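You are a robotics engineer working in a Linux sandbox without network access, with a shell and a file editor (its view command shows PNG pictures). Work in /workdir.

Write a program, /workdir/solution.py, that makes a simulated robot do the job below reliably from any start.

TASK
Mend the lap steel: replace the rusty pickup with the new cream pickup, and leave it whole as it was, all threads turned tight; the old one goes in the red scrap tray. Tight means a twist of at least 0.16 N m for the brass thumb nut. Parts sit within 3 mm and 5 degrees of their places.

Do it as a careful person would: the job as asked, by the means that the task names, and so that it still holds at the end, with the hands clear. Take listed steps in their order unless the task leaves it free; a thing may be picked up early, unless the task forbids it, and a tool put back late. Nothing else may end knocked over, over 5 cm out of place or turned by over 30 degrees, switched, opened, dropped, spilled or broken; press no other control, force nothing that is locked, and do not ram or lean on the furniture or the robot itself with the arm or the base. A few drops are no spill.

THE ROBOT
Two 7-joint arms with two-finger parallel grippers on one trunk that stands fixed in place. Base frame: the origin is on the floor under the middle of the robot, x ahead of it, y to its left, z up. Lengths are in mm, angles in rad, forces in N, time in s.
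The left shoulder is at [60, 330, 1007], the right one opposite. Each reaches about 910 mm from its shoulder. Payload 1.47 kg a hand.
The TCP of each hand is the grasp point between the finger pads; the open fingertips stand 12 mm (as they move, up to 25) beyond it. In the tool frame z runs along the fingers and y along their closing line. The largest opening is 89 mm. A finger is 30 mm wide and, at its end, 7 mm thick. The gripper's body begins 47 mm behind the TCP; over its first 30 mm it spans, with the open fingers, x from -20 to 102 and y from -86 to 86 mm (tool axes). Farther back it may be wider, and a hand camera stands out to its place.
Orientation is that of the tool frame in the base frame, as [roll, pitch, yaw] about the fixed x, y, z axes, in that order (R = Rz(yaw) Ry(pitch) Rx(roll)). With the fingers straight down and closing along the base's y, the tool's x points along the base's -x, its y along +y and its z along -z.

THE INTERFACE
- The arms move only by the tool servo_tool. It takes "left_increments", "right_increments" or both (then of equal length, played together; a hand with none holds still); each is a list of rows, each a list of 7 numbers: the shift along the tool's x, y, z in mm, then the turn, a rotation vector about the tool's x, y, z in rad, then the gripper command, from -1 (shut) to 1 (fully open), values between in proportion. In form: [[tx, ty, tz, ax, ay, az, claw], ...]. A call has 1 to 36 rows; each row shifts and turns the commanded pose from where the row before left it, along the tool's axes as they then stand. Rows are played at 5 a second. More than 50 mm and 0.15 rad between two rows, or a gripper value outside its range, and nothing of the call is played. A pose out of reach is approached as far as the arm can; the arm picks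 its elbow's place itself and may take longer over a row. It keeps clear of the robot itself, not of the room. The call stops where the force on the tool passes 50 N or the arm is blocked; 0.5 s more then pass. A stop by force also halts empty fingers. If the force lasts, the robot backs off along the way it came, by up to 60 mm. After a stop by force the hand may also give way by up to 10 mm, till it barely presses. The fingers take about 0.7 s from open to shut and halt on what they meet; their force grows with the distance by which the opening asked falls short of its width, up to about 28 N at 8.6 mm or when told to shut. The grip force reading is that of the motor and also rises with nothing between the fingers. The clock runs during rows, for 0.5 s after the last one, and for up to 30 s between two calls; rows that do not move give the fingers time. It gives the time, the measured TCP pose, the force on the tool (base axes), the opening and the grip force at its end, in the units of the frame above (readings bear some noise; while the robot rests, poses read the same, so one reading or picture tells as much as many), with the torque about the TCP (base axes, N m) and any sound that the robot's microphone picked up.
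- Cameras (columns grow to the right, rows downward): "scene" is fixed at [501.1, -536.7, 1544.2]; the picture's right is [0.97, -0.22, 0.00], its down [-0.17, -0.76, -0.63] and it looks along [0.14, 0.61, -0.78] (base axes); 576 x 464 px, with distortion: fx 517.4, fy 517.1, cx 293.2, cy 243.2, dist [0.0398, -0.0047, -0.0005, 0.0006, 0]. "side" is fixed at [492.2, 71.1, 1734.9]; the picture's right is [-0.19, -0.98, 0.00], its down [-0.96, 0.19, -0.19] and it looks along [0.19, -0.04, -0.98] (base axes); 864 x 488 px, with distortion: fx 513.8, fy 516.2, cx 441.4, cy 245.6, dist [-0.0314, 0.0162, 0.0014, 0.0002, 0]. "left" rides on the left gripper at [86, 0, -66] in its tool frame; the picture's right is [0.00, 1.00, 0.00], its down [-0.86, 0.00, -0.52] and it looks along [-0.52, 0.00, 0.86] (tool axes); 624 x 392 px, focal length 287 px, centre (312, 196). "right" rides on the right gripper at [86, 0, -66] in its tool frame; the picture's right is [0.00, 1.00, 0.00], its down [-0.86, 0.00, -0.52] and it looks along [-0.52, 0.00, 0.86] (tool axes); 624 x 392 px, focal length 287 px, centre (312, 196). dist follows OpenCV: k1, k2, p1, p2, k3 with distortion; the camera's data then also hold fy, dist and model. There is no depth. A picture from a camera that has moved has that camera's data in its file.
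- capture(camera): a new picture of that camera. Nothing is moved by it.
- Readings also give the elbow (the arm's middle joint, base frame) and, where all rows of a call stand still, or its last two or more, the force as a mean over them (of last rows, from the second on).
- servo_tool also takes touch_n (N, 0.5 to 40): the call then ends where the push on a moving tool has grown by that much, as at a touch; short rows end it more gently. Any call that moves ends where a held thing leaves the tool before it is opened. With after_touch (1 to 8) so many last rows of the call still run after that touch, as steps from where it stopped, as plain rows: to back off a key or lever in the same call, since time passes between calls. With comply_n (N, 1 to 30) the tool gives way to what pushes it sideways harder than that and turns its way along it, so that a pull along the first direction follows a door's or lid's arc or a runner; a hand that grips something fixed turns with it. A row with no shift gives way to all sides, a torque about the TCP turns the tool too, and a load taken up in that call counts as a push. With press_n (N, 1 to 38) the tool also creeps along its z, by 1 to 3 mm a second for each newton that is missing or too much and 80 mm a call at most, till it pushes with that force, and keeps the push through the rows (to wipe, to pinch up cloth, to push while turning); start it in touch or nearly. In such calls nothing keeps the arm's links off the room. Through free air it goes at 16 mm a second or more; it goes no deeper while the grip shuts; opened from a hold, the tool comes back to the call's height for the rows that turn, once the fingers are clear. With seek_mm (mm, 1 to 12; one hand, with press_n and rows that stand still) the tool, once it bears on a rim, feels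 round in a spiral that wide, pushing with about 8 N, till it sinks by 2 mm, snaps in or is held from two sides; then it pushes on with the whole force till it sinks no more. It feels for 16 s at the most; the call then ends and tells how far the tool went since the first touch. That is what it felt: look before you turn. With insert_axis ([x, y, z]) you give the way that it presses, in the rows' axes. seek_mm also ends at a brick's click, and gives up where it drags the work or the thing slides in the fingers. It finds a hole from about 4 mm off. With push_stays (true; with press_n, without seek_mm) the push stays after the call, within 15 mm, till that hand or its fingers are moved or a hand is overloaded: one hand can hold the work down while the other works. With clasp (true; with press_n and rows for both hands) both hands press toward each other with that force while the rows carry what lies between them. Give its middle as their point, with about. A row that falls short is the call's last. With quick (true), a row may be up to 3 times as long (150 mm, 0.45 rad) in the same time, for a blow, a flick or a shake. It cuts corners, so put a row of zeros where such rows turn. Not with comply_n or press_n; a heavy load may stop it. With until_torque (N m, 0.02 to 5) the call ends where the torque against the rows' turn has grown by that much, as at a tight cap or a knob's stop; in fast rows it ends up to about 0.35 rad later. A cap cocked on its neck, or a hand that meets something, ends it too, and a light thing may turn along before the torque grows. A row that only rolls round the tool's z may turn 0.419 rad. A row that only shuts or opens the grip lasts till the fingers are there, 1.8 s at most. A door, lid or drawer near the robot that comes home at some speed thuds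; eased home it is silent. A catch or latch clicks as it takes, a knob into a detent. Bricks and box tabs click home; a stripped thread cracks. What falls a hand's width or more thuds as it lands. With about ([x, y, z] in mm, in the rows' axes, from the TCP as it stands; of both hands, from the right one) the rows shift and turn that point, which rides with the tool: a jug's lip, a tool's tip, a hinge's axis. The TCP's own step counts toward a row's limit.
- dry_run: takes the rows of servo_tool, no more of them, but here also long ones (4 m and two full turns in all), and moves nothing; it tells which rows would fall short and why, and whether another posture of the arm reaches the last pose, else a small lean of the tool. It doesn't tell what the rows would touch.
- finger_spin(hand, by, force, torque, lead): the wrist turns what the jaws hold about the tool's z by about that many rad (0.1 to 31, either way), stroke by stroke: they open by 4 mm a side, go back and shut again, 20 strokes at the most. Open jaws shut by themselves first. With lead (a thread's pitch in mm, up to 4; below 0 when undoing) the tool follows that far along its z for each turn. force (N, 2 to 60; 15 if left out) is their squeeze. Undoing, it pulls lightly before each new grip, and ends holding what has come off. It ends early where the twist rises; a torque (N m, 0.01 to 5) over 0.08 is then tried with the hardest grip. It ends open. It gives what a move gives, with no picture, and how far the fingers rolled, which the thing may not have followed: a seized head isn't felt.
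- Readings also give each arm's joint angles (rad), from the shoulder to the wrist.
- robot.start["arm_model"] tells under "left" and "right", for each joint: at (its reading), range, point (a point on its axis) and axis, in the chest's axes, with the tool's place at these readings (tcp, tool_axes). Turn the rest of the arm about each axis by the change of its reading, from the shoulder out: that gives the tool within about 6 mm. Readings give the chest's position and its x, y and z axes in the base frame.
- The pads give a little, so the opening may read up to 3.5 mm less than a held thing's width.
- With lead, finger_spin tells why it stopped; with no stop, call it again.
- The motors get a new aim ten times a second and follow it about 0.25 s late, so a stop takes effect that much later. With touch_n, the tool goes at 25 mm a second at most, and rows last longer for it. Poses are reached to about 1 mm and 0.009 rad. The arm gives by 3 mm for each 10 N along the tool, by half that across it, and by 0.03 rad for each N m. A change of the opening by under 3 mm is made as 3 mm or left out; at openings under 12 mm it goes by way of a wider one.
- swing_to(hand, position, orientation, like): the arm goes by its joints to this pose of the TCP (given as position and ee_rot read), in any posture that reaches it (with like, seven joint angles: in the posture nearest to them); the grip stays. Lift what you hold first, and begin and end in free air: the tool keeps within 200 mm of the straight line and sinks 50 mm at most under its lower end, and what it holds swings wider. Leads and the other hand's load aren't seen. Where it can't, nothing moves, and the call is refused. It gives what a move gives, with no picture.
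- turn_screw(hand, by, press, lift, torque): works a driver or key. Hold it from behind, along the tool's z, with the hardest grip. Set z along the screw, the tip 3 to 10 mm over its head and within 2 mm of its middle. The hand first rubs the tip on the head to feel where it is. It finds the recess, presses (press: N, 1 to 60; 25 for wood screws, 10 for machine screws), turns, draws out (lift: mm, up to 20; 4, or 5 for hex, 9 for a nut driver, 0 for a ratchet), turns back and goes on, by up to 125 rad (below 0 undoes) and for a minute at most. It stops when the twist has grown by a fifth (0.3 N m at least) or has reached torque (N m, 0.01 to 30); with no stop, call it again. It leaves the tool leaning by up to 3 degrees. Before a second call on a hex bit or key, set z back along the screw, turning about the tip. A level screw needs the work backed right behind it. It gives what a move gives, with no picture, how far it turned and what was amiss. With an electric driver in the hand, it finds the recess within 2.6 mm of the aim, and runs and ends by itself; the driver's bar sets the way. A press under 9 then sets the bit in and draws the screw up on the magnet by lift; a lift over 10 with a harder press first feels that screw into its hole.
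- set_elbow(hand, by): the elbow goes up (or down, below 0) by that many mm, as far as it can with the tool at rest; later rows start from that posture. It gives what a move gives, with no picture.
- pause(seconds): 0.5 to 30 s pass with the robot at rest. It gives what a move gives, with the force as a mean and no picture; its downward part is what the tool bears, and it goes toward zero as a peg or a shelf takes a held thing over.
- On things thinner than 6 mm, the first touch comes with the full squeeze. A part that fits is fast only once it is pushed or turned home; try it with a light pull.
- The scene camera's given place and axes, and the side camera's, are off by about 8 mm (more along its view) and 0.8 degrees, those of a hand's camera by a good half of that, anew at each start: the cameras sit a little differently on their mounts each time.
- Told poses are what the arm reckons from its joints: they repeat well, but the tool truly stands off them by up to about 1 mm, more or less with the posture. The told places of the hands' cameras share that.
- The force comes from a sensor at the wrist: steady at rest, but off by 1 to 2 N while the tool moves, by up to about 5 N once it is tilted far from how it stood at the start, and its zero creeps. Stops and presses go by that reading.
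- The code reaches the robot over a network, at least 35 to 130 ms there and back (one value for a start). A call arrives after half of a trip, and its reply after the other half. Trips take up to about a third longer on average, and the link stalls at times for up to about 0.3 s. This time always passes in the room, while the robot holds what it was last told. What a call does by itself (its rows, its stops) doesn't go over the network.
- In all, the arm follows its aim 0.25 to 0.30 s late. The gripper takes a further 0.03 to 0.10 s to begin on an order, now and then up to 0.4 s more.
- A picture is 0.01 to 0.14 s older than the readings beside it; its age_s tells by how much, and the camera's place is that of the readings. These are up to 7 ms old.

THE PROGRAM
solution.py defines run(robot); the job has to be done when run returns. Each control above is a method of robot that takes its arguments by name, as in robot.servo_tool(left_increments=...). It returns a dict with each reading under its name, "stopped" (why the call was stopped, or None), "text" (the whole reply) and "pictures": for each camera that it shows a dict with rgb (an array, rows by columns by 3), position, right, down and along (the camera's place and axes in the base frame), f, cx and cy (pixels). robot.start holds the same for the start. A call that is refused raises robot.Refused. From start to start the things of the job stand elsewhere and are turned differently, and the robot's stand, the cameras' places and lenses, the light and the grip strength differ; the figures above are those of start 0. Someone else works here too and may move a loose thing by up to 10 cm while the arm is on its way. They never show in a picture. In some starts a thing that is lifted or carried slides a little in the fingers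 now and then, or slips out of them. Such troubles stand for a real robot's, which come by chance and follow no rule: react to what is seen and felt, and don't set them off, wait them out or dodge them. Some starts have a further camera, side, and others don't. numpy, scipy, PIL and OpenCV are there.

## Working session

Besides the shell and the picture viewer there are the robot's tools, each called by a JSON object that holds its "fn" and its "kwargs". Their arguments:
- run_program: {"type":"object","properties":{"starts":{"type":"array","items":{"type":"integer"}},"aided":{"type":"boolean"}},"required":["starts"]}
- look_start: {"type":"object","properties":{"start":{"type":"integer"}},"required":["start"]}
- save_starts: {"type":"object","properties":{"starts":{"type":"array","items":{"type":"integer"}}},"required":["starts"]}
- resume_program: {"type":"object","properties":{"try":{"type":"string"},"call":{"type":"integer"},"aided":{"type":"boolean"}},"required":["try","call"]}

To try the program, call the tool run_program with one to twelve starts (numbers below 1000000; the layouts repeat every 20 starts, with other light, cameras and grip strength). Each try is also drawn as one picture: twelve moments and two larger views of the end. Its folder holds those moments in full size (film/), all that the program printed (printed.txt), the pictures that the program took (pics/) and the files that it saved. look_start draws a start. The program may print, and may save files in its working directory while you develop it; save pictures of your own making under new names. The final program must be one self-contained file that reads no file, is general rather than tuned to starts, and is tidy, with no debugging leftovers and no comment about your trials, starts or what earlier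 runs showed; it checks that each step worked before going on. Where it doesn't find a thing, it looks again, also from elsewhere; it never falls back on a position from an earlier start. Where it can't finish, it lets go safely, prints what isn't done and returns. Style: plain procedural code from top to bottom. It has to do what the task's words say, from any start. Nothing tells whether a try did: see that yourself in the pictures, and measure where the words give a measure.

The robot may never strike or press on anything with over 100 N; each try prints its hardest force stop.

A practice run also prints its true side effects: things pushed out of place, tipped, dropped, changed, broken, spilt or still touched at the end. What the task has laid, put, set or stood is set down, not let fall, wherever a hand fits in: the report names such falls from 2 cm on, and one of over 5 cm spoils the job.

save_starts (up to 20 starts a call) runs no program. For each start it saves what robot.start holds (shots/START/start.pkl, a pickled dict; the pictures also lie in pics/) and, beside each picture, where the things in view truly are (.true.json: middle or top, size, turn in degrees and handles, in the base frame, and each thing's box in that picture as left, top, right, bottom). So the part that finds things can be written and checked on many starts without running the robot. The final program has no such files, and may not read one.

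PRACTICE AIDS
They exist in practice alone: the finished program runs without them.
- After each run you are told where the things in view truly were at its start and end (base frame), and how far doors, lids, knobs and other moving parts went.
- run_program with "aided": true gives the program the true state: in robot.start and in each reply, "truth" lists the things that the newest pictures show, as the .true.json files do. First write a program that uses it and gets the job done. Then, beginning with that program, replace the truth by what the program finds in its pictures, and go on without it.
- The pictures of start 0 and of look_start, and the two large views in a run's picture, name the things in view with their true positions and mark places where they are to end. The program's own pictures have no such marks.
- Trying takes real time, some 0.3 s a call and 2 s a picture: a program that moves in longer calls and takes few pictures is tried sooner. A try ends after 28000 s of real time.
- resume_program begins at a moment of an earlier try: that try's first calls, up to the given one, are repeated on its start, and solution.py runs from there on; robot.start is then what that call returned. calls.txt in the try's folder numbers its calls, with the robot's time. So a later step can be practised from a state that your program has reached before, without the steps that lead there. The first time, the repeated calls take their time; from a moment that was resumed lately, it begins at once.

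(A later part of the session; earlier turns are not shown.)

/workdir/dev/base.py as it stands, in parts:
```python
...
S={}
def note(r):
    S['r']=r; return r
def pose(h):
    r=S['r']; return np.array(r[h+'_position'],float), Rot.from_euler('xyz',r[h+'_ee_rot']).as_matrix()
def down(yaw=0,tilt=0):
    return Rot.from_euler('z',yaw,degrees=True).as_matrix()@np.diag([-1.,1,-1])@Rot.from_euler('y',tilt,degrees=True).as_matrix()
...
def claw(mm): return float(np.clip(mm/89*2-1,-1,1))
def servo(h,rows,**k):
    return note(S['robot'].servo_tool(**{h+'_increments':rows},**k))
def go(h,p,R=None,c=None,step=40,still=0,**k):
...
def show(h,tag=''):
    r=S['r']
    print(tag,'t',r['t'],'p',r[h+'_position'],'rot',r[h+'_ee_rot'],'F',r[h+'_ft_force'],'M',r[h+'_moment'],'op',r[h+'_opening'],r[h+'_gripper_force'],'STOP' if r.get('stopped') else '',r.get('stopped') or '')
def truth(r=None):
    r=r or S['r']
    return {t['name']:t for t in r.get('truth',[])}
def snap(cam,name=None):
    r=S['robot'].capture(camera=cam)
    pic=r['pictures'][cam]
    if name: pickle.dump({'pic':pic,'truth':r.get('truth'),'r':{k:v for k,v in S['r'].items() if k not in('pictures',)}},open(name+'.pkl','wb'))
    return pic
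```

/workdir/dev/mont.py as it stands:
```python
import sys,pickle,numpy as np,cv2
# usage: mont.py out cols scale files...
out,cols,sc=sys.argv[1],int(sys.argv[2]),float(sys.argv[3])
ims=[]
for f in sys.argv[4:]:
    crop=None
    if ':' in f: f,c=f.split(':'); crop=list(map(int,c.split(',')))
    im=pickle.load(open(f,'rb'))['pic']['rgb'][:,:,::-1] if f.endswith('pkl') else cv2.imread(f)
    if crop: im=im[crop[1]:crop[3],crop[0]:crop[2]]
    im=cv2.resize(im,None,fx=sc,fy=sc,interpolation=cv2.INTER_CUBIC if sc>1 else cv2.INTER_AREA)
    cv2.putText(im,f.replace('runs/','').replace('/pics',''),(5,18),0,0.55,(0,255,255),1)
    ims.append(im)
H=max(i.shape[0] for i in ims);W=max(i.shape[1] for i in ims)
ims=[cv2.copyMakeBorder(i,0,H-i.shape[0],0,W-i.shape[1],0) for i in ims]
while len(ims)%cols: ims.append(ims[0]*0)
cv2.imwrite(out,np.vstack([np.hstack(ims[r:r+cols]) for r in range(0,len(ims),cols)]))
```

```bash
cd /workdir; R=$(ls -d runs/* | tail -1); cat $R/printed.txt | cut -c1-900; python3 dev/mont.py v/m1.png 2 1.3 $R/b{0,1,2,3}.pkl
```

```text
go [671 200 900] t 2.5 p [671.2, 199.9, 900.2] rot [3.134, 0.0, -2.353] F [0.4, -0.2, 0.8] M [0.02, 0.05, 0.0] op 88.8 0.1  
zero t 3.5 p [670.1, 200.0, 899.8] rot [3.136, 0.0, -2.354] F [0.3, 0.0, 0.4] M [0.0, 0.04, 0.0] op 88.8 0.0  
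zero t 4.5 p [670.2, 200.0, 899.8] rot [3.136, 0.0, -2.354] F [0.4, 0.1, 0.4] M [-0.02, 0.06, 0.0] op 88.8 0.0  
go [671 200 900] t 5.3 p [671.9, 200.4, 899.9] rot [-3.134, -0.002, -2.356] F [0.1, 0.1, 0.3] M [-0.01, 0.02, 0.0] op 88.8 0.1  
go [671 200 900] t 6.1 p [670.6, 199.6, 899.8] rot [3.137, 0.002, -2.355] F [0.3, 0.3, 0.2] M [-0.04, 0.04, 0.0] op 88.8 0.1  
go [671 200 900] t 6.9 p [670.7, 200.1, 899.9] rot [3.137, 0.0, -2.355] F [0.2, 0.3, 0.2] M [-0.05, 0.03, 0.0] op 88.8 0.0  
dx 0.2 t 7.7 p [670.7, 200.1, 899.9] rot [3.137, 0.0, -2.355] F [0.4, 0.3, 0.3] M [-0.03, 0.05, 0.0] op 88.8 0.1  
dx 0.2 t 8.5 p [670.7, 200.1, 899.9] rot [3.137, 0.0, -2.355] F [0.2, 0.3, 0.3] M [-0.04, 0.03, 0.0] op 88.8 0.2  
dx 0.2 t 9.3 p [670.7, 200.1, 899.9] rot [3.137, 0.0, -2.355] F [0.4, 0.3, 0.3] M [-0.04, 0.06, -0.01] op 88.8 0.0  
dx 0.5 t 10.2 p [670.1, 199.9, 900.4] rot [-3.14, -0.001, -2.359] F [0.2, 0.5, 0.2] M [-0.06, 0.04, 0.01] op 88.8 0.0  
dx 0.5 t 11.1 p [670.1, 199.4, 900.0] rot [-3.141, 0.0, -2.359] F [0.2, 0.1, 0.0] M [-0.01, 0.04, -0.01] op 88.8 0.2  
dx -0.5 t 11.9 p [670.1, 199.4, 900.0] rot [-3.141, 0.0, -2.359] F [0.5, 0.0, 0.1] M [0.01, 0.08, -0.01] op 88.8 0.0  
dx -0.5 t 12.7 p [670.5, 200.3, 899.7] rot [-3.141, 0.0, -2.359] F [0.4, -0.1, 0.1] M [0.01, 0.06, -0.01] op 88.8 0.0  
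dx -0.2 t 13.5 p [670.5, 200.3, 899.7] rot [-3.141, 0.0, -2.359] F [0.4, -0.2, 0.2] M [0.04, 0.06, -0.01] op 88.8 0.0  
dx -0.2 t 14.3 p [670.5, 200.3, 899.7] rot [-3.141, 0.0, -2.359] F [0.4, -0.1, 0.1] M [0.01, 0.06, 0.0] op 88.8 0.1  
dx -1 t 15.1 p [671.8, 200.9, 900.0] rot [-3.141, 0.0, -2.359] F [0.3, -0.1, 0.4] M [0.0, 0.04, -0.01] op 88.8 0.1  
dx -1 t 15.9 p [672.0, 202.1, 900.0] rot [-3.141, 0.0, -2.359] F [0.1, -0.3, 0.4] M [0.04, 0.01, 0.0] op 88.8 0.0  
dx 2 t 16.8 p [671.4, 199.8, 899.9] rot [-3.141, 0.0, -2.359] F [0.2, 0.0, 0.3] M [0.0, 0.03, 0.0] op 88.8 0.0  
go [671 200 870] t 19.2 p [670.3, 201.0, 870.1] rot [3.14, -0.002, -1.571] F [0.2, 0.0, 0.4] M [-0.01, 0.04, 0.0] op 39.6 0.1  
go [671 200 834] t 21.3 p [671.2, 200.0, 834.5] rot [3.14, -0.002, -1.571] F [0.3, -0.2, 0.3] M [0.03, 0.04, -0.01] op 39.6 0.0  
go [671 200 834] t 22.1 p [671.2, 200.1, 833.3] rot [3.14, -0.002, -1.571] F [0.1, 0.0, 0.5] M [0.0, 0.02, 0.0] op 39.6 0.1  
spin t 47.2 p [671.2, 200.1, 834.9] rot [-3.138, -0.003, 1.569] F [0.2, 0.0, 0.4] M [0.0, 0.04, 0.0] op 35.5 0.0  
t: 47.2
 : [[1.0, 0.0, 0.0], [0.0, 1.0, 0.0], [0.0, 0.0, 1.0]]
fingers rolled: -6.283
strokes: 3
{'stopped': None, 't': 47.2, 'chest position': [-0.1, 0.0, 1007.0], 'chest axes': [[1.0, 0.0, 0.0], [0.0, 1.0, 0.0], [0.0, 0.0, 1.0]], 'fingers rolled': -6.283, 'strokes': 3}
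{'name': 'brass thumb nut', 'centre': [671.0, 200.0, 804.0], 'size': [24.0, 24.0, 38.0], 'yaw': -90.0, 'tilt': 0, 'foot_top_z': [785.0, 822.0]}
spin t 122.8 p [671.1, 200.4, 838.2] rot [-3.136, -0.004, 2.969] F [0.1, -0.4, 0.2] M [0.07, 0.02, 0.01] op 35.5 0.0  
{'stopped': None, 't': 122.8, 'chest position': [-0.1, 0.0, 1007.0], 'chest axes': [[1.0, 0.0, 0.0], [0.0, 1.0, 0.0], [0.0, 0.0, 1.0]], 'fingers rolled': -17.104, 'strokes': 6}
{'name': 'brass thumb nut', 'centre': [671.0, 200.0, 806.0], 'size': [24.0, 24.0, 38.0], 'yaw': 169.0, 'tilt': 0, 'foot_top_z': [788.0, 825.0]}
```

View /workdir/v/m1.png

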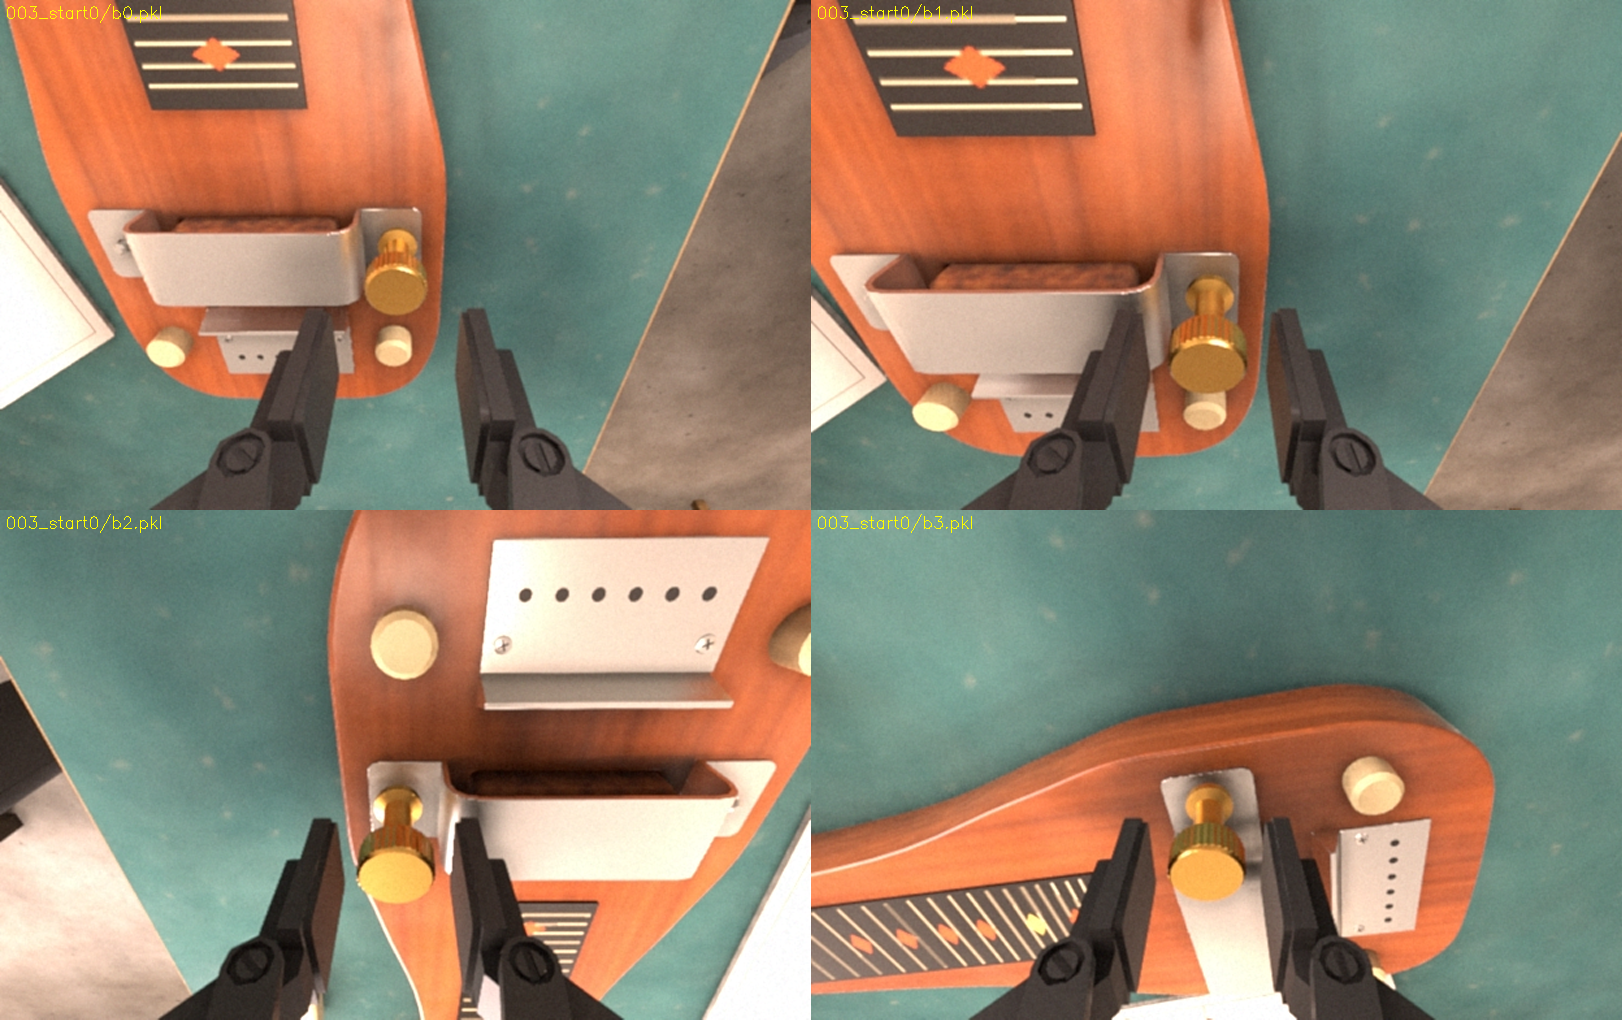

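```bash
cd /workdir; cat runs/003_start0/calls.txt | tail -12
```

```text
18 16.8 s servo_tool
19 19.2 s servo_tool
20 19.2 s capture
21 21.3 s servo_tool
22 22.1 s servo_tool
23 22.1 s capture
24 47.2 s finger_spin
25 47.2 s capture
26 47.3 s capture
27 122.8 s finger_spin
28 122.8 s capture
29 122.9 s capture
```

```bash
cd /workdir; cat >> dev/base.py <<'E'
def extra(r): return {k:v for k,v in r.items() if not k.startswith(('left_','right_','text','truth','pictures','chest'))}
def tr(name,cam='side'):
    t=truth(S['robot'].capture(camera=cam)).get(name); print('   TRUE',t)
E
cat > dev/e3.py <<'E'
def run(robot):
    S['robot']=robot
    h='left'
    note(robot.pause(seconds=0.5))
    for i in range(4):
        r=note(robot.finger_spin(hand=h,by=-31,lead=-1.0,force=25)); show(h,'spin'); print(extra(r))
        tr('brass thumb nut','scene')
        if r[h+'_opening']<27: break
    snap(h,'c0')
    S['leftc']=-1
    p,R=pose(h)
    go(h,p+[0,0,30],step=5); snap(h,'c1');tr('brass thumb nut','scene')
E
cat dev/base.py dev/e3.py > solution.py
```

```text
(no output)
```

{"fn": "resume_program", "kwargs": {"try": "003_start0", "call": 27, "aided": true}}

```text
start 0: the program ran to its end; ended at 198 s after 7 calls; force stops 0; side effects: ls nut is still touched; picture: runs/004_start0/film.png
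truly, at the start (base frame, mm): new cream pickup middle [594.0, -16.0, 751.0], turned 176.0 degrees; chrome hand rest middle [735.0, 200.0, 794.0], turned -90.0 degrees; brass thumb nut middle [671.0, 200.0, 803.0], turned -90.0 degrees; rusty pickup middle [735.0, 200.0, 783.0], turned -90.0 degrees; scrap top [595.0, -200.0, 744.0], turned -90.0 degrees; red scrap tray middle [595.0, -200.0, 755.0], turned -90.0 degrees; lap steel guitar middle [735.0, -82.0, 768.0], turned -90.0 degrees
truly, at the end (base frame, mm): new cream pickup middle [594.0, -16.0, 751.0], turned 176.0 degrees; chrome hand rest middle [735.0, 200.0, 794.0], turned -90.0 degrees; brass thumb nut middle [671.0, 200.0, 844.0], turned -20.0 degrees; rusty pickup middle [735.0, 200.0, 783.0], turned -90.0 degrees; scrap top [595.0, -200.0, 744.0], turned -90.0 degrees; lap steel guitar middle [735.0, -81.0, 768.0], turned -90.0 degrees; leaflet middle [995.0, 100.0, 873.0], turned -81.0 degrees; red scrap tray middle [595.0, -200.0, 755.0], turned -90.0 degrees
spin t 195.7 p [670.6, 200.0, 845.1] rot [-3.138, 0.007, 2.803] F [0.0, -0.2, -0.5] M [0.04, 0.01, -0.01] op 24.0 27.9 STOP it has come off its thread and is still held
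{'stopped': 'it has come off its thread and is still held', 't': 195.7, 'fingers rolled': -15.533, 'strokes': 6}
   TRUE {'name': 'brass thumb nut', 'centre': [671.0, 200.0, 813.0], 'size': [24.0, 24.0, 38.0], 'yaw': -20.0, 'tilt': 1, 'foot_top_z': [794.0, 832.0]}
go [670.6 200.  875.1] t 197.7 p [670.5, 200.4, 876.1] rot [-3.138, 0.007, 2.803] F [0.1, -0.1, -0.7] M [0.02, 0.02, -0.02] op 24.0 27.9  
   TRUE {'name': 'brass thumb nut', 'centre': [671.0, 200.0, 844.0], 'size': [24.0, 24.0, 38.0], 'yaw': -20.0, 'tilt': 1, 'foot_top_z': [825.0, 863.0]}
```

```bash
cd /workdir; R=$(ls -d runs/* | tail -1); echo $R; cat $R/printed.txt | cut -c1-900; python3 dev/mont.py v/m1.png 2 1.3 $R/c{0,1}.pkl; tail -5 $R/calls.txt
```

```text
runs/004_start0
spin t 195.7 p [670.6, 200.0, 845.1] rot [-3.138, 0.007, 2.803] F [0.0, -0.2, -0.5] M [0.04, 0.01, -0.01] op 24.0 27.9 STOP it has come off its thread and is still held
{'stopped': 'it has come off its thread and is still held', 't': 195.7, 'fingers rolled': -15.533, 'strokes': 6}
   TRUE {'name': 'brass thumb nut', 'centre': [671.0, 200.0, 813.0], 'size': [24.0, 24.0, 38.0], 'yaw': -20.0, 'tilt': 1, 'foot_top_z': [794.0, 832.0]}
go [670.6 200.  875.1] t 197.7 p [670.5, 200.4, 876.1] rot [-3.138, 0.007, 2.803] F [0.1, -0.1, -0.7] M [0.02, 0.02, -0.02] op 24.0 27.9  
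   TRUE {'name': 'brass thumb nut', 'centre': [671.0, 200.0, 844.0], 'size': [24.0, 24.0, 38.0], 'yaw': -20.0, 'tilt': 1, 'foot_top_z': [825.0, 863.0]}
30 195.8 s capture
31 195.8 s capture
32 197.7 s servo_tool
33 197.7 s capture
34 197.8 s capture
```

View /workdir/v/m1.png

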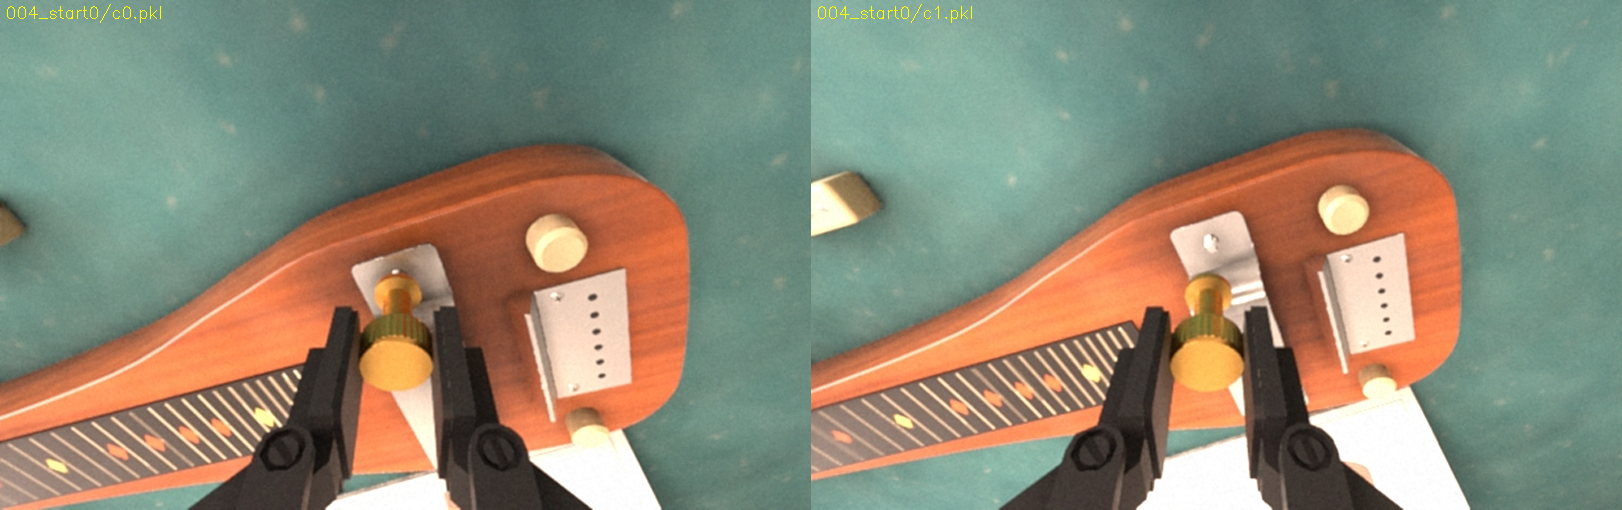

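```bash
cd /workdir; cat >> dev/base.py <<'E'
def fine(h,p,R=None,n=4,tol=0.35,**k):
    r=go(h,p,R,**k)
    for i in range(n):
        if r['stopped'] or np.linalg.norm(pose(h)[0]-p)<tol: break
        r=go(h,p,R)
    return r
def grip(h,mm,n=5):
    S[h+'c']=claw(mm); r=servo(h,[[0,0,0,0,0,0,S[h+'c']]]*n); show(h,'grip %s'%mm); return r
E
cat > dev/e4.py <<'E'
def run(robot):
    S['robot']=robot
    h='left'
    note(robot.pause(seconds=0.5))
    S['leftc']=-1
    go(h,[620,300,870],down(0))
    go(h,[620,300,800],down(0))
    r=go(h,[620,300,785],down(0),step=2,touch_n=3); print(extra(r))
    tr('brass thumb nut','scene')
    grip(h,45)
    go(h,pose(h)[0]+[0,0,60]); tr('brass thumb nut','scene'); snap(h,'d0')
    go(h,[735,200,870],down(0),c=55); snap(h,'d1')
    fine(h,[735,200,821],down(0),touch_n=5)
    grip(h,0); snap(h,'d2'); tr('chrome hand rest','scene')
    go(h,pose(h)[0]+[0,0,12],step=2); tr('chrome hand rest','scene')
    go(h,pose(h)[0]+[0,0,50]); snap(h,'d3');tr('chrome hand rest','scene')
    go(h,[650,390,880],down(0));tr('chrome hand rest','scene')
    go(h,[650,390,790],down(0)); snap(h,'d4')
    r=go(h,[650,390,770],down(0),step=2,touch_n=3); print(extra(r))
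    tr('chrome hand rest','scene')
    grip(h,55)
    go(h,pose(h)[0]+[0,0,60]); tr('chrome hand rest','scene'); snap(h,'d5')
    go(h,[650,390,880])
    go(h,[735,200,870],down(0),c=45); snap(h,'d6')
    go(h,[735,200,830],down(90)); snap(h,'d7')
    go(h,[735,200,830],down(0))
    fine(h,[735,200,808],down(0),touch_n=5); snap(h,'d8')
    grip(h,0); tr('rusty pickup','scene')
    go(h,pose(h)[0]+[0,0,14],step=2); tr('rusty pickup','scene')
    go(h,pose(h)[0]+[0,0,50]); snap(h,'d9');tr('rusty pickup','scene')
E
cat dev/base.py dev/e4.py > solution.py
```

```text
(no output)
```

{"fn": "resume_program", "kwargs": {"try": "004_start0", "call": 32, "aided": true}}

```text
start 0: the program ran to its end; ended at 238 s after 46 calls; force stops 0; side effects: ls rusty is still touched; picture: runs/005_start0/film.png
truly, at the start (base frame, mm): new cream pickup middle [594.0, -16.0, 751.0], turned 176.0 degrees; chrome hand rest middle [735.0, 200.0, 794.0], turned -90.0 degrees; brass thumb nut middle [671.0, 200.0, 803.0], turned -90.0 degrees; rusty pickup middle [735.0, 200.0, 783.0], turned -90.0 degrees; scrap top [595.0, -200.0, 744.0], turned -90.0 degrees; red scrap tray middle [595.0, -200.0, 755.0], turned -90.0 degrees; lap steel guitar middle [735.0, -82.0, 768.0], turned -90.0 degrees
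truly, at the end (base frame, mm): new cream pickup middle [594.0, -16.0, 751.0], turned 176.0 degrees; chrome hand rest middle [650.0, 389.0, 752.0], turned -90.0 degrees; brass thumb nut middle [621.0, 300.0, 759.0], turned -1.0 degrees; rusty pickup middle [735.0, 201.0, 847.0], turned -90.0 degrees; scrap top [595.0, -200.0, 744.0], turned -90.0 degrees; lap steel guitar middle [735.0, -81.0, 768.0], turned -90.0 degrees; leaflet middle [995.0, 100.0, 873.0], turned -81.0 degrees; red scrap tray middle [595.0, -200.0, 755.0], turned -90.0 degrees
e row's line, as far along as the tool got
{'stopped': "stopped in row 7 (left hand): the force on the tool changed by as much as was asked; the commanded pose now lies on the row's line, as far along as the tool got", 't': 223.2, "left joints allow a turn about the tool's z of": [6.283, -0.524], 'stopped in row 7 (left hand)': "the force on the tool changed by as much as was asked; the commanded pose now lies on the row's line, as far along as the tool got"}
   TRUE {'name': 'chrome hand rest', 'centre': [650.0, 389.0, 753.0], 'size': [36.0, 150.0, 25.0], 'yaw': -90.0, 'tilt': 0, 'foot_top_z': [740.0, 765.0]}
grip 55 t 225.1 p [650.2, 389.3, 779.6] rot [-3.14, 0.0, 3.136] F [0.0, -0.1, 0.2] M [0.02, 0.0, 0.0] op 54.7 0.1  
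go [650.2 389.3 839.6] t 226.1 p [650.5, 390.0, 839.4] rot [-3.14, 0.0, 3.138] F [-0.4, 0.2, 0.1] M [0.01, -0.06, 0.0] op 54.7 0.1  
   TRUE {'name': 'chrome hand rest', 'centre': [650.0, 389.0, 752.0], 'size': [36.0, 150.0, 25.0], 'yaw': -90.0, 'tilt': 0, 'foot_top_z': [740.0, 765.0]}
go [650 390 880] t 227.2 p [650.1, 389.6, 880.1] rot [-3.14, 0.0, 3.136] F [0.0, 0.0, 0.0] M [0.0, 0.0, 0.01] op 54.7 0.1  
go [735 200 870] t 229.0 p [735.9, 200.9, 870.6] rot [3.14, 0.0, 3.14] F [0.5, 0.3, 0.4] M [-0.05, 0.06, 0.0] op 44.9 0.2  
go [735 200 830] t 230.2 p [734.8, 199.3, 866.0] rot [-3.142, -0.002, -3.0] F [0.1, -0.1, -0.1] M [0.02, 0.01, 0.0] op 44.9 0.0  
go [735 200 830] t 231.3 p [735.4, 200.3, 830.6] rot [-3.14, -0.005, -3.142] F [-0.1, 0.0, 0.2] M [0.01, -0.01, 0.0] op 44.9 0.1  
go [735 200 808] t 232.8 p [735.2, 200.1, 808.0] rot [3.14, 0.003, 3.141] F [0.2, -0.1, 0.2] M [0.01, 0.03, 0.0] op 44.9 0.1  
grip 0 t 234.9 p [735.0, 200.5, 808.6] rot [3.138, 0.005, 3.141] F [-0.2, 0.0, 0.4] M [0.02, 0.03, -0.01] op 24.0 27.8  
   TRUE {'name': 'rusty pickup', 'centre': [735.0, 200.0, 783.0], 'size': [24.0, 72.0, 22.0], 'yaw': -90.0, 'tilt': 0, 'foot_top_z': [772.0, 794.0]}
go [735.  200.5 822.6] t 237.0 p [735.2, 200.3, 821.9] rot [3.138, 0.005, 3.141] F [0.2, 0.2, -1.0] M [-0.03, 0.02, -0.01] op 24.0 28.3  
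   TRUE {'name': 'rusty pickup', 'centre': [735.0, 200.0, 796.0], 'size': [24.0, 72.0, 22.0], 'yaw': -90.0, 'tilt': 0, 'foot_top_z': [785.0, 807.0]}
go [735.2 200.3 871.9] t 238.1 p [735.1, 200.5, 872.0] rot [3.138, 0.005, 3.14] F [0.2, -0.2, -0.8] M [0.03, 0.03, -0.01] op 24.0 28.2  
   TRUE {'name': 'rusty pickup', 'centre': [735.0, 201.0, 847.0], 'size': [24.0, 72.0, 22.0], 'yaw': -90.0, 'tilt': 0, 'foot_top_z': [836.0, 858.0]}
```

```bash
cd /workdir; R=$(ls -d runs/* | tail -1); echo $R; cat $R/printed.txt | cut -c1-900; python3 dev/mont.py v/m1.png 2 1.3 $R/d{0,2,3,5,6,7,8,9}.pkl; tail -5 $R/calls.txt
```

```text
runs/005_start0
go [620 300 870] t 200.8 p [621.2, 299.6, 869.9] rot [3.142, -0.005, -3.141] F [0.3, -0.2, -0.3] M [0.03, 0.06, -0.01] op 24.0 28.5  
go [620 300 800] t 201.8 p [619.8, 300.1, 800.0] rot [-3.138, 0.003, -3.141] F [0.4, -0.2, -0.3] M [0.04, 0.05, 0.0] op 24.0 28.2  
go [620 300 785] t 203.9 p [620.7, 299.6, 790.6] rot [3.134, 0.005, 3.142] F [-0.4, 0.3, 0.3] M [-0.01, -0.02, -0.01] op 24.0 27.4 STOP stopped in row 8 (left hand): the force on the tool changed by as much as was asked; the commanded pose now lies on the row's line, as far along as the tool got
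{'stopped': "stopped in row 8 (left hand): the force on the tool changed by as much as was asked; the commanded pose now lies on the row's line, as far along as the tool got", 't': 203.9, "left joints allow a turn about the tool's z of": [6.283, -0.524], 'stopped in row 8 (left hand)': "the force on the tool changed by as much as was asked; the commanded pose now lies on the row's line, as far along as the tool got"}
   TRUE {'name': 'brass thumb nut', 'centre': [621.0, 300.0, 759.0], 'size': [24.0, 24.0, 38.0], 'yaw': -1.0, 'tilt': 0, 'foot_top_z': [740.0, 778.0]}
grip 45 t 206.6 p [619.9, 300.9, 790.4] rot [3.134, 0.005, 3.142] F [-0.1, -0.1, 0.1] M [0.03, -0.01, 0.0] op 44.9 0.0  
go [619.9 300.9 850.4] t 207.6 p [619.4, 300.6, 850.6] rot [3.134, 0.005, 3.142] F [0.0, -0.1, -0.1] M [0.03, 0.0, 0.0] op 44.9 0.0  
   TRUE {'name': 'brass thumb nut', 'centre': [621.0, 300.0, 759.0], 'size': [24.0, 24.0, 38.0], 'yaw': -1.0, 'tilt': 0, 'foot_top_z': [740.0, 777.0]}
go [735 200 870] t 209.4 p [735.8, 199.8, 870.0] rot [3.142, -0.004, 3.14] F [0.0, -0.2, 0.2] M [0.04, 0.0, -0.01] op 54.7 0.2  
go [735 200 821] t 212.0 p [734.4, 200.5, 821.1] rot [-3.138, 0.003, 3.14] F [-0.1, 0.0, 0.1] M [0.0, 0.0, 0.0] op 54.7 0.1  
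go [735 200 821] t 212.8 p [735.1, 200.1, 821.0] rot [-3.14, 0.003, 3.14] F [0.0, 0.0, 0.2] M [0.01, 0.0, 0.0] op 54.7 0.2  
grip 0 t 214.7 p [735.5, 199.7, 821.6] rot [-3.141, -0.002, 3.14] F [0.0, -0.1, 3.6] M [0.09, 0.27, 0.0] op 35.5 27.5  
   TRUE {'name': 'chrome hand rest', 'centre': [735.0, 200.0, 795.0], 'size': [36.0, 150.0, 25.0], 'yaw': -90.0, 'tilt': 0, 'foot_top_z': [782.0, 807.0]}
go [735.5 199.7 833.6] t 216.6 p [735.1, 200.0, 832.3] rot [-3.139, -0.002, 3.14] F [0.1, 0.1, -0.9] M [-0.01, 0.02, -0.01] op 35.5 28.1  
   TRUE {'name': 'chrome hand rest', 'centre': [734.0, 200.0, 805.0], 'size': [36.0, 150.0, 25.0], 'yaw': -90.0, 'tilt': 0, 'foot_top_z': [793.0, 818.0]}
go [735.1 200.  882.3] t 217.6 p [734.9, 199.4, 882.7] rot [-3.141, -0.002, 3.14] F [0.1, -0.1, -1.1] M [0.02, 0.02, 0.01] op 35.5 27.6  
   TRUE {'name': 'chrome hand rest', 'centre': [735.0, 200.0, 856.0], 'size': [36.0, 150.0, 25.0], 'yaw': -90.0, 'tilt': 0, 'foot_top_z': [844.0, 869.0]}
go [650 390 880] t 219.7 p [649.1, 390.4, 880.3] rot [3.136, 0.002, -3.137] F [0.1, 0.0, -0.7] M [0.0, 0.02, 0.01] op 35.5 27.2  
   TRUE {'name': 'chrome hand rest', 'centre': [648.0, 390.0, 853.0], 'size': [36.0, 150.0, 25.0], 'yaw': -90.0, 'tilt': 0, 'foot_top_z': [841.0, 866.0]}
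go [650 390 790] t 221.2 p [650.0, 388.6, 789.6] rot [-3.138, 0.002, -3.138] F [-0.1, -0.2, -0.4] M [0.04, -0.02, -0.01] op 35.5 27.8  
go [650 390 770] t 223.2 p [650.2, 389.4, 779.6] rot [-3.14, 0.0, 3.138] F [0.0, -0.1, -0.2] M [0.03, 0.0, 0.0] op 35.5 27.7 STOP stopped in row 7 (left hand): the force on the tool changed by as much as was asked; the commanded pose now lies on the row's line, as far along as the tool got
{'stopped': "stopped in row 7 (left hand): the force on the tool changed by as much as was asked; the commanded pose now lies on the row's line, as far along as the tool got", 't': 223.2, "left joints allow a turn about the tool's z of": [6.283, -0.524], 'stopped in row 7 (left hand)': "the force on the tool changed by as much as was asked; the commanded pose now lies on the row's line, as far along as the tool got"}
   TRUE {'name': 'chrome hand rest', 'centre': [650.0, 389.0, 753.0], 'size': [36.0, 150.0, 25.0], 'yaw': -90.0, 'tilt': 0, 'foot_top_z': [740.0, 765.0]}
grip 55 t 225.1 p [650.2, 389.3, 779.6] rot [-3.14, 0.0, 3.136] F [0.0, -0.1, 0.2] M [0.02, 0.0, 0.0] op 54.7 0.1  
go [650.2 389.3 839.6] t 226.1 p [650.5, 390.0, 839.4] rot [-3.14, 0.0, 3.138] F [-0.4, 0.2, 0.1] M [0.01, -0.06, 0.0] op 54.7 0.1  
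   TRUE {'name': 'chrome hand rest', 'centre': [650.0, 389.0, 752.0], 'size': [36.0, 150.0, 25.0], 'yaw': -90.0, 'tilt': 0, 'foot_top_z': [740.0, 765.0]}
go [650 390 880] t 227.2 p [650.1, 389.6, 880.1] rot [-3.14, 0.0, 3.136] F [0.0, 0.0, 0.0] M [0.0, 0.0, 0.01] op 54.7 0.1  
go [735 200 870] t 229.0 p [735.9, 200.9, 870.6] rot [3.14, 0.0, 3.14] F [0.5, 0.3, 0.4] M [-0.05, 0.06, 0.0] op 44.9 0.2  
go [735 200 830] t 230.2 p [734.8, 199.3, 866.0] rot [-3.142, -0.002, -3.0] F [0.1, -0.1, -0.1] M [0.02, 0.01, 0.0] op 44.9 0.0  
go [735 200 830] t 231.3 p [735.4, 200.3, 830.6] rot [-3.14, -0.005, -3.142] F [-0.1, 0.0, 0.2] M [0.01, -0.01, 0.0] op 44.9 0.1  
go [735 200 808] t 232.8 p [735.2, 200.1, 808.0] rot [3.14, 0.003, 3.141] F [0.2, -0.1, 0.2] M [0.01, 0.03, 0.0] op 44.9 0.1  
grip 0 t 234.9 p [735.0, 200.5, 808.6] rot [3.138, 0.005, 3.141] F [-0.2, 0.0, 0.4] M [0.02, 0.03, -0.01] op 24.0 27.8  
   TRUE {'name': 'rusty pickup', 'centre': [735.0, 200.0, 783.0], 'size': [24.0, 72.0, 22.0], 'yaw': -90.0, 'tilt': 0, 'foot_top_z': [772.0, 794.0]}
go [735.  200.5 822.6] t 237.0 p [735.2, 200.3, 821.9] rot [3.138, 0.005, 3.141] F [0.2, 0.2, -1.0] M [-0.03, 0.02, -0.01] op 24.0 28.3  
   TRUE {'name': 'rusty pickup', 'centre': [735.0, 200.0, 796.0], 'size': [24.0, 72.0, 22.0], 'yaw': -90.0, 'tilt': 0, 'foot_top_z': [785.0, 807.0]}
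go [735.2 200.3 871.9] t 238.1 p [735.1, 200.5, 872.0] rot [3.138, 0.005, 3.14] F [0.2, -0.2, -0.8] M [0.03, 0.03, -0.01] op 24.0 28.2  
   TRUE {'name': 'rusty pickup', 'centre': [735.0, 201.0, 847.0], 'size': [24.0, 72.0, 22.0], 'yaw': -90.0, 'tilt': 0, 'foot_top_z': [836.0, 858.0]}
74 237.0 s servo_tool
75 237.0 s capture
76 238.1 s servo_tool
77 238.1 s capture
78 238.2 s capture
```

View /workdir/v/m1.png

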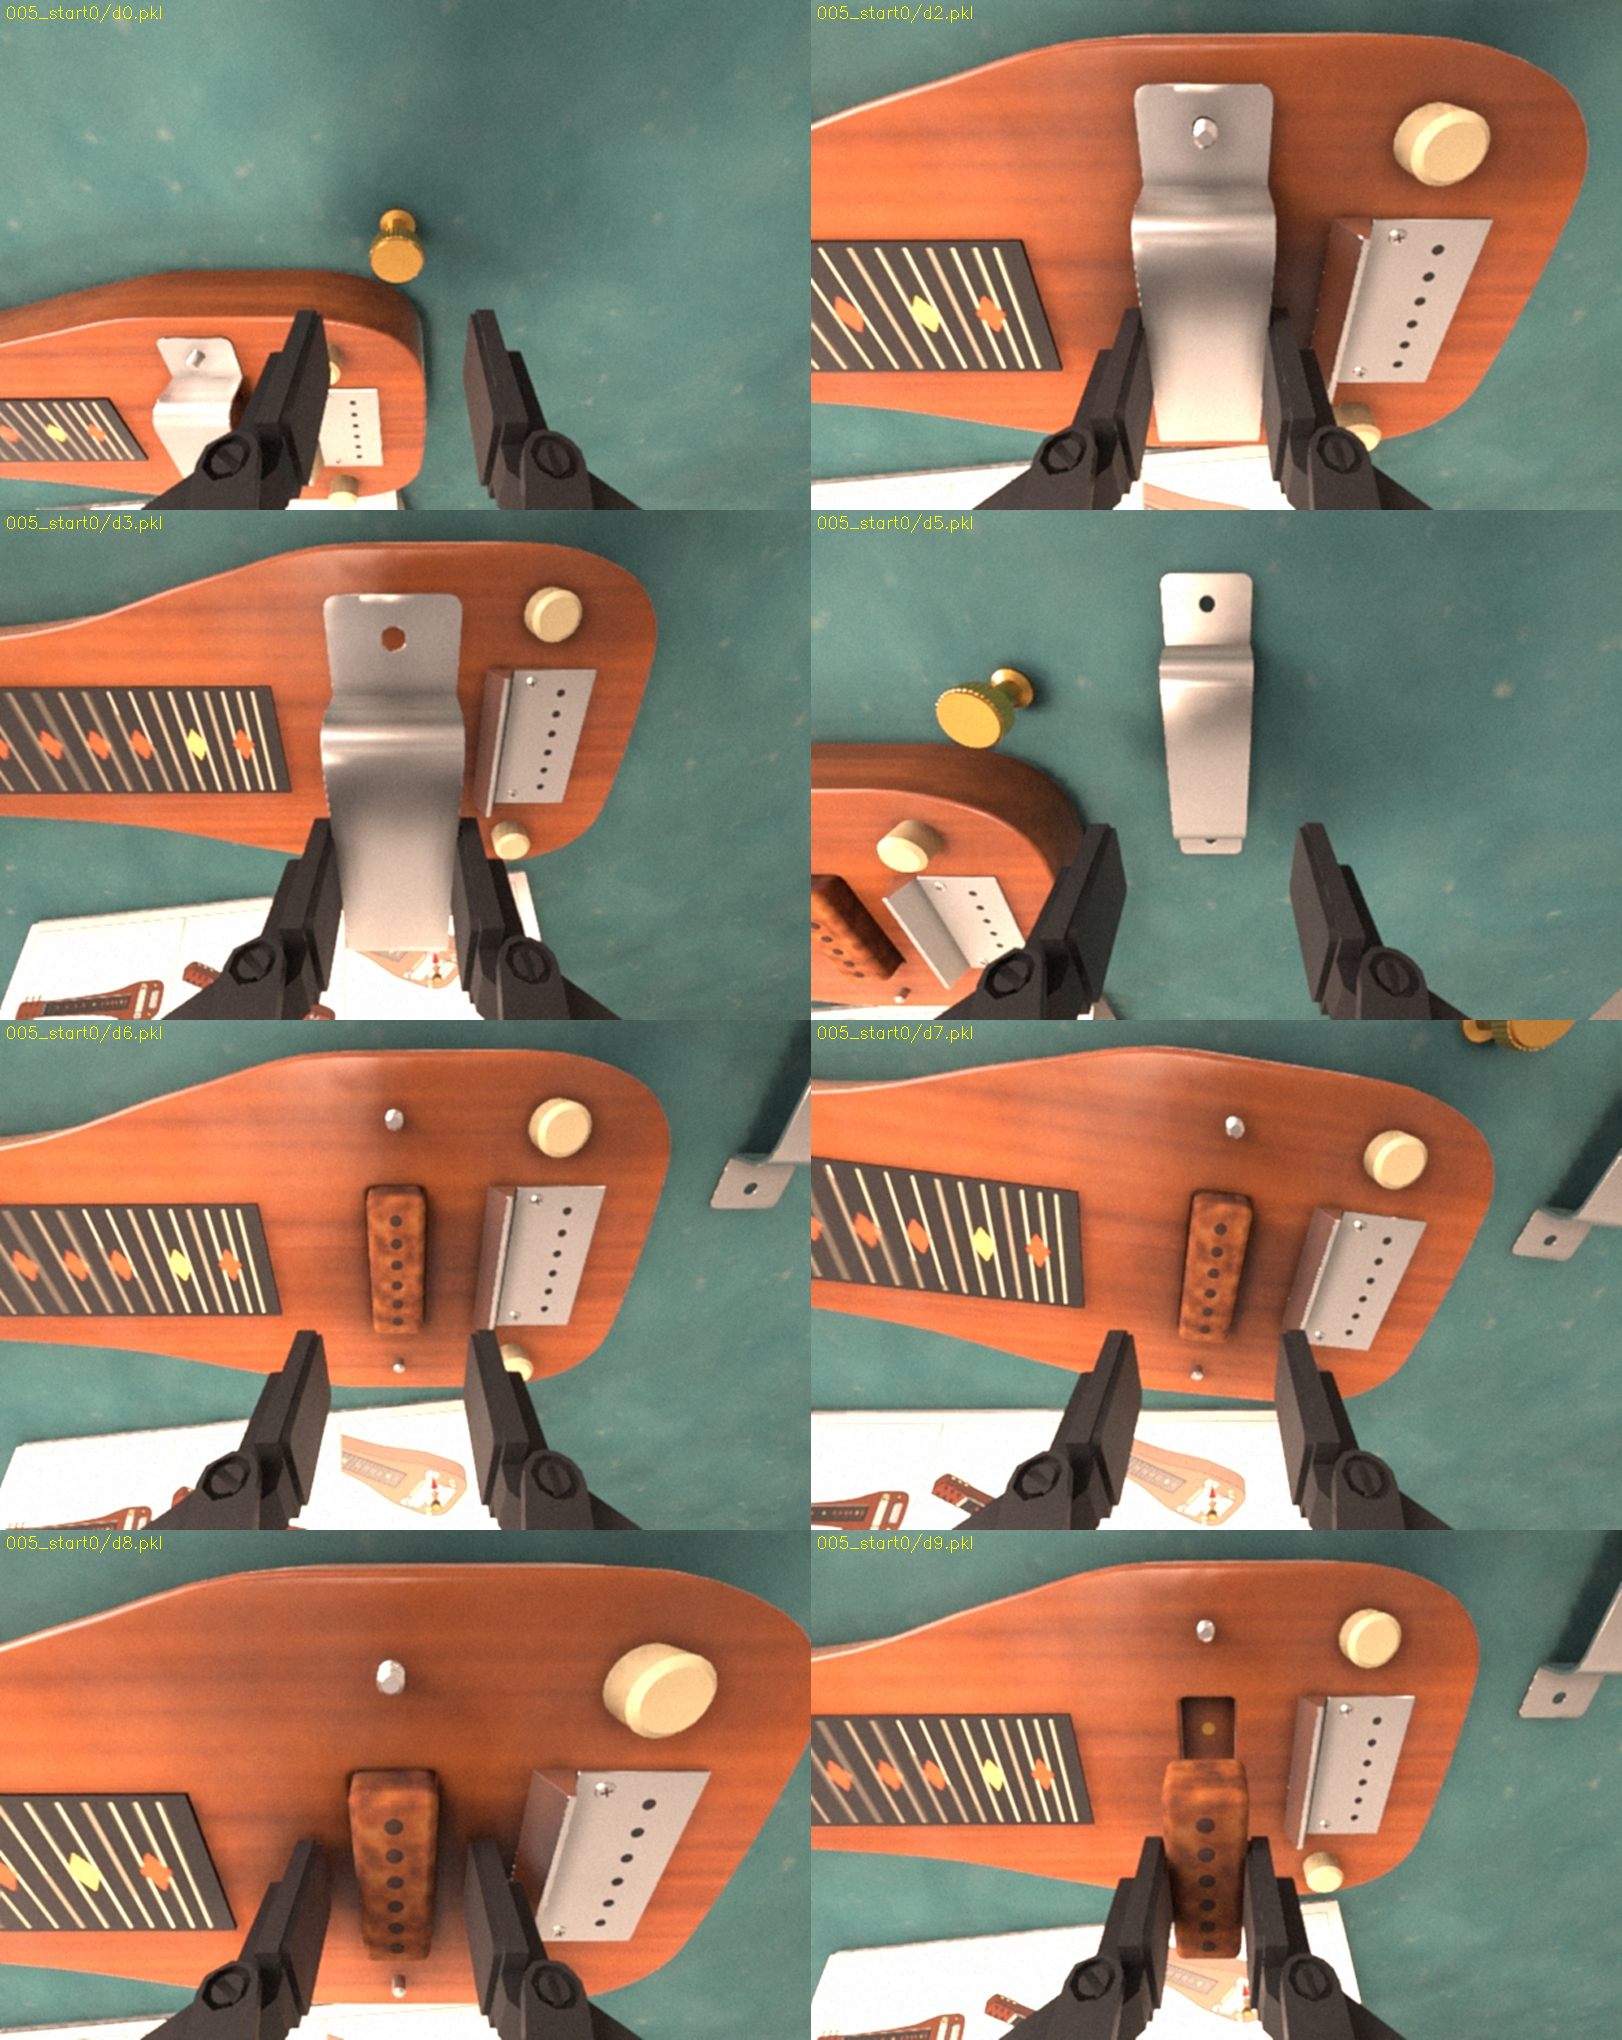

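```bash
cd /workdir; cat > dev/e5.py <<'E'
def run(robot):
    S['robot']=robot
    h='left'
    note(robot.pause(seconds=0.5))
    S['leftc']=-1
    # j7 is near its upper limit: go round to the lower side
    go(h,[620,60,900],down(0))
    go(h,[620,60,900],down(-60))
    go(h,[600,100,780],down(-90)); 
    go(h,[600,100,760],down(-90),step=2,touch_n=3); grip(h,45)
    go(h,[600,100,900],c=89)
    k=0
    for p,yaw,tilt in [([600,100,800],-90,0),([600,100,800],-150,0),([600,100,800],-210,0),([600,100,900],-210,0),
        ([700,200,850],-180,0),([735,200,850],-90,0),([735,170,850],-60,0),([735,200,900],-90,0),([735,200,850],-30,0),([735,200,830],0,0),([780,200,850],0,0),([735,120,860],0,0),
        ([700,200,900],0,0),([700,200,930],0,-20),([700,200,900],0,20),([650,390,900],0,0),([650,390,820],0,0),([650,390,820],-45,0),([650,390,820],-90,0),([660,420,820],-90,-20),([620,300,830],-90,0),([620,300,830],-180,0),([620,300,830],-270,0),
        ([620,300,900],-270,0),([735,200,850],-270,0),([735,200,860],-315,0),([735,200,900],-270,-20),([594,-16,900],-300,0),([594,-16,800],-300,0),([594,-16,800],-270,0),([594,-16,800],-360,0),([560,-120,900],-360,0),([540,-150,850],-360,-10)]:
        # unwind by yaw steps
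        y0=S.get('yaw',-90)
        while abs(yaw-y0)>120:
            y0+=np.sign(yaw-y0)*90; go(h,pose(h)[0],down(y0))
        S['yaw']=yaw
        go(h,p,down(yaw,tilt),still=2); snap(h,'m%02d'%k); print(k,S['r']['left_joint angles']); k+=1
E
cat dev/base.py dev/e5.py > solution.py
```

```text
(no output)
```

{"fn": "resume_program", "kwargs": {"try": "005_start0", "call": 76, "aided": true}}

```text
start 0: the program ran to its end; ended at 317 s after 73 calls; force stops 0; side effects: none; picture: runs/006_start0/film.png
truly, at the start (base frame, mm): new cream pickup middle [594.0, -16.0, 751.0], turned 176.0 degrees; chrome hand rest middle [735.0, 200.0, 794.0], turned -90.0 degrees; brass thumb nut middle [671.0, 200.0, 803.0], turned -90.0 degrees; rusty pickup middle [735.0, 200.0, 783.0], turned -90.0 degrees; scrap top [595.0, -200.0, 744.0], turned -90.0 degrees; red scrap tray middle [595.0, -200.0, 755.0], turned -90.0 degrees; lap steel guitar middle [735.0, -82.0, 768.0], turned -90.0 degrees
truly, at the end (base frame, mm): new cream pickup middle [594.0, -16.0, 751.0], turned 176.0 degrees; chrome hand rest middle [650.0, 389.0, 752.0], turned -90.0 degrees; brass thumb nut middle [621.0, 300.0, 759.0], turned -1.0 degrees; rusty pickup middle [600.0, 100.0, 751.0], turned -180.0 degrees; scrap top [595.0, -200.0, 744.0], turned -90.0 degrees; red scrap tray middle [595.0, -200.0, 755.0], turned -90.0 degrees; lap steel guitar middle [735.0, -81.0, 768.0], turned -90.0 degrees; leaflet middle [995.0, 100.0, 873.0], turned -81.0 degrees
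344, 1.569] F [0.0, 0.0, 0.0] M [0.0, 0.0, 0.0] op 88.8 0.0  
19 [0.527, 1.468, -1.627, 1.422, 1.7, 1.909, 0.714]
go [620 300 830] t 290.3 p [619.7, 300.2, 830.1] rot [3.137, 0.0, 1.574] F [0.0, 0.0, -0.1] M [0.01, 0.0, 0.0] op 88.8 0.1  
20 [1.049, 1.611, -1.777, 1.737, 1.58, 1.777, 0.894]
go [620 300 830] t 293.8 p [620.2, 300.5, 829.8] rot [-3.14, 0.004, -0.002] F [-0.1, -0.1, 0.3] M [0.03, -0.01, 0.01] op 88.8 0.1  
21 [1.044, 1.6, -1.768, 1.724, 1.566, 1.772, -0.681]
go [620 300 830] t 297.3 p [620.4, 300.7, 830.2] rot [3.136, -0.005, -1.574] F [0.3, -0.2, -0.1] M [0.04, 0.04, 0.01] op 88.8 0.0  
22 [1.038, 1.607, -1.777, 1.723, 1.578, 1.787, -2.253]
go [620 300 900] t 298.8 p [619.6, 299.9, 899.7] rot [-3.14, 0.0, -1.573] F [-0.1, 0.0, 0.0] M [0.01, -0.01, 0.0] op 88.8 0.0  
23 [1.009, 1.522, -1.883, 1.663, 1.491, 1.874, -2.248]
go [735 200 850] t 300.8 p [735.5, 200.5, 850.2] rot [-3.138, 0.002, -1.564] F [0.0, 0.1, -0.1] M [0.0, 0.0, 0.0] op 88.8 0.0  
24 [0.712, 1.497, -1.744, 0.946, 1.613, 1.749, -1.801]
go [735 200 860] t 303.1 p [735.0, 200.2, 859.4] rot [3.141, 0.002, -2.356] F [0.3, 0.0, 0.0] M [0.0, 0.04, 0.0] op 88.8 0.0  
25 [0.7, 1.497, -1.778, 0.929, 1.637, 1.78, -2.587]
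go [735 200 900] t 305.6 p [734.7, 200.4, 899.9] rot [-3.14, 0.346, -1.573] F [-0.2, 0.0, -0.1] M [0.02, -0.01, 0.0] op 88.8 0.0  
26 [0.581, 1.443, -1.862, 0.518, 1.405, 1.831, -1.597]
go [594 -16 900] t 308.1 p [593.9, -17.0, 900.4] rot [3.14, 0.005, -2.091] F [-0.1, 0.3, 0.1] M [-0.03, 0.0, 0.0] op 88.8 0.1  
27 [1.274, 1.503, -1.883, 1.251, 1.6, 1.887, -2.077]
go [594 -16 800] t 309.8 p [593.8, -16.1, 799.5] rot [3.136, -0.005, -2.1] F [0.0, 0.3, 0.0] M [-0.04, 0.01, 0.0] op 88.8 0.1  
28 [1.328, 1.651, -1.777, 1.356, 1.698, 1.759, -2.107]
go [594 -16 800] t 311.6 p [593.6, -15.9, 800.0] rot [-3.14, -0.005, -1.573] F [-0.2, 0.2, 0.1] M [-0.02, -0.03, 0.0] op 88.8 0.0  
29 [1.34, 1.639, -1.759, 1.37, 1.682, 1.74, -1.585]
go [594 -16 800] t 315.1 p [593.8, -15.7, 799.7] rot [3.14, 0.0, -3.136] F [-0.1, 0.0, -0.1] M [0.02, 0.0, 0.0] op 88.8 0.1  
30 [1.185, 1.981, -2.231, 1.393, 2.166, 2.073, -3.044]
go [ 560 -120  900] t 316.4 p [581.7, -53.9, 836.9] rot [-3.142, 0.0, -3.136] F [-0.1, 0.2, 0.2] M [-0.02, -0.02, 0.01] op 88.8 0.1  
31 [1.194, 1.88, -2.257, 1.292, 2.128, 2.089, -2.971]
go [ 540 -150  850] t 317.2 p [581.6, -53.9, 836.8] rot [-3.142, 0.0, -3.136] F [-0.2, 0.2, 0.2] M [-0.02, -0.03, 0.01] op 88.8 0.2  
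32 [1.196, 1.88, -2.255, 1.292, 2.128, 2.089, -2.971]
```

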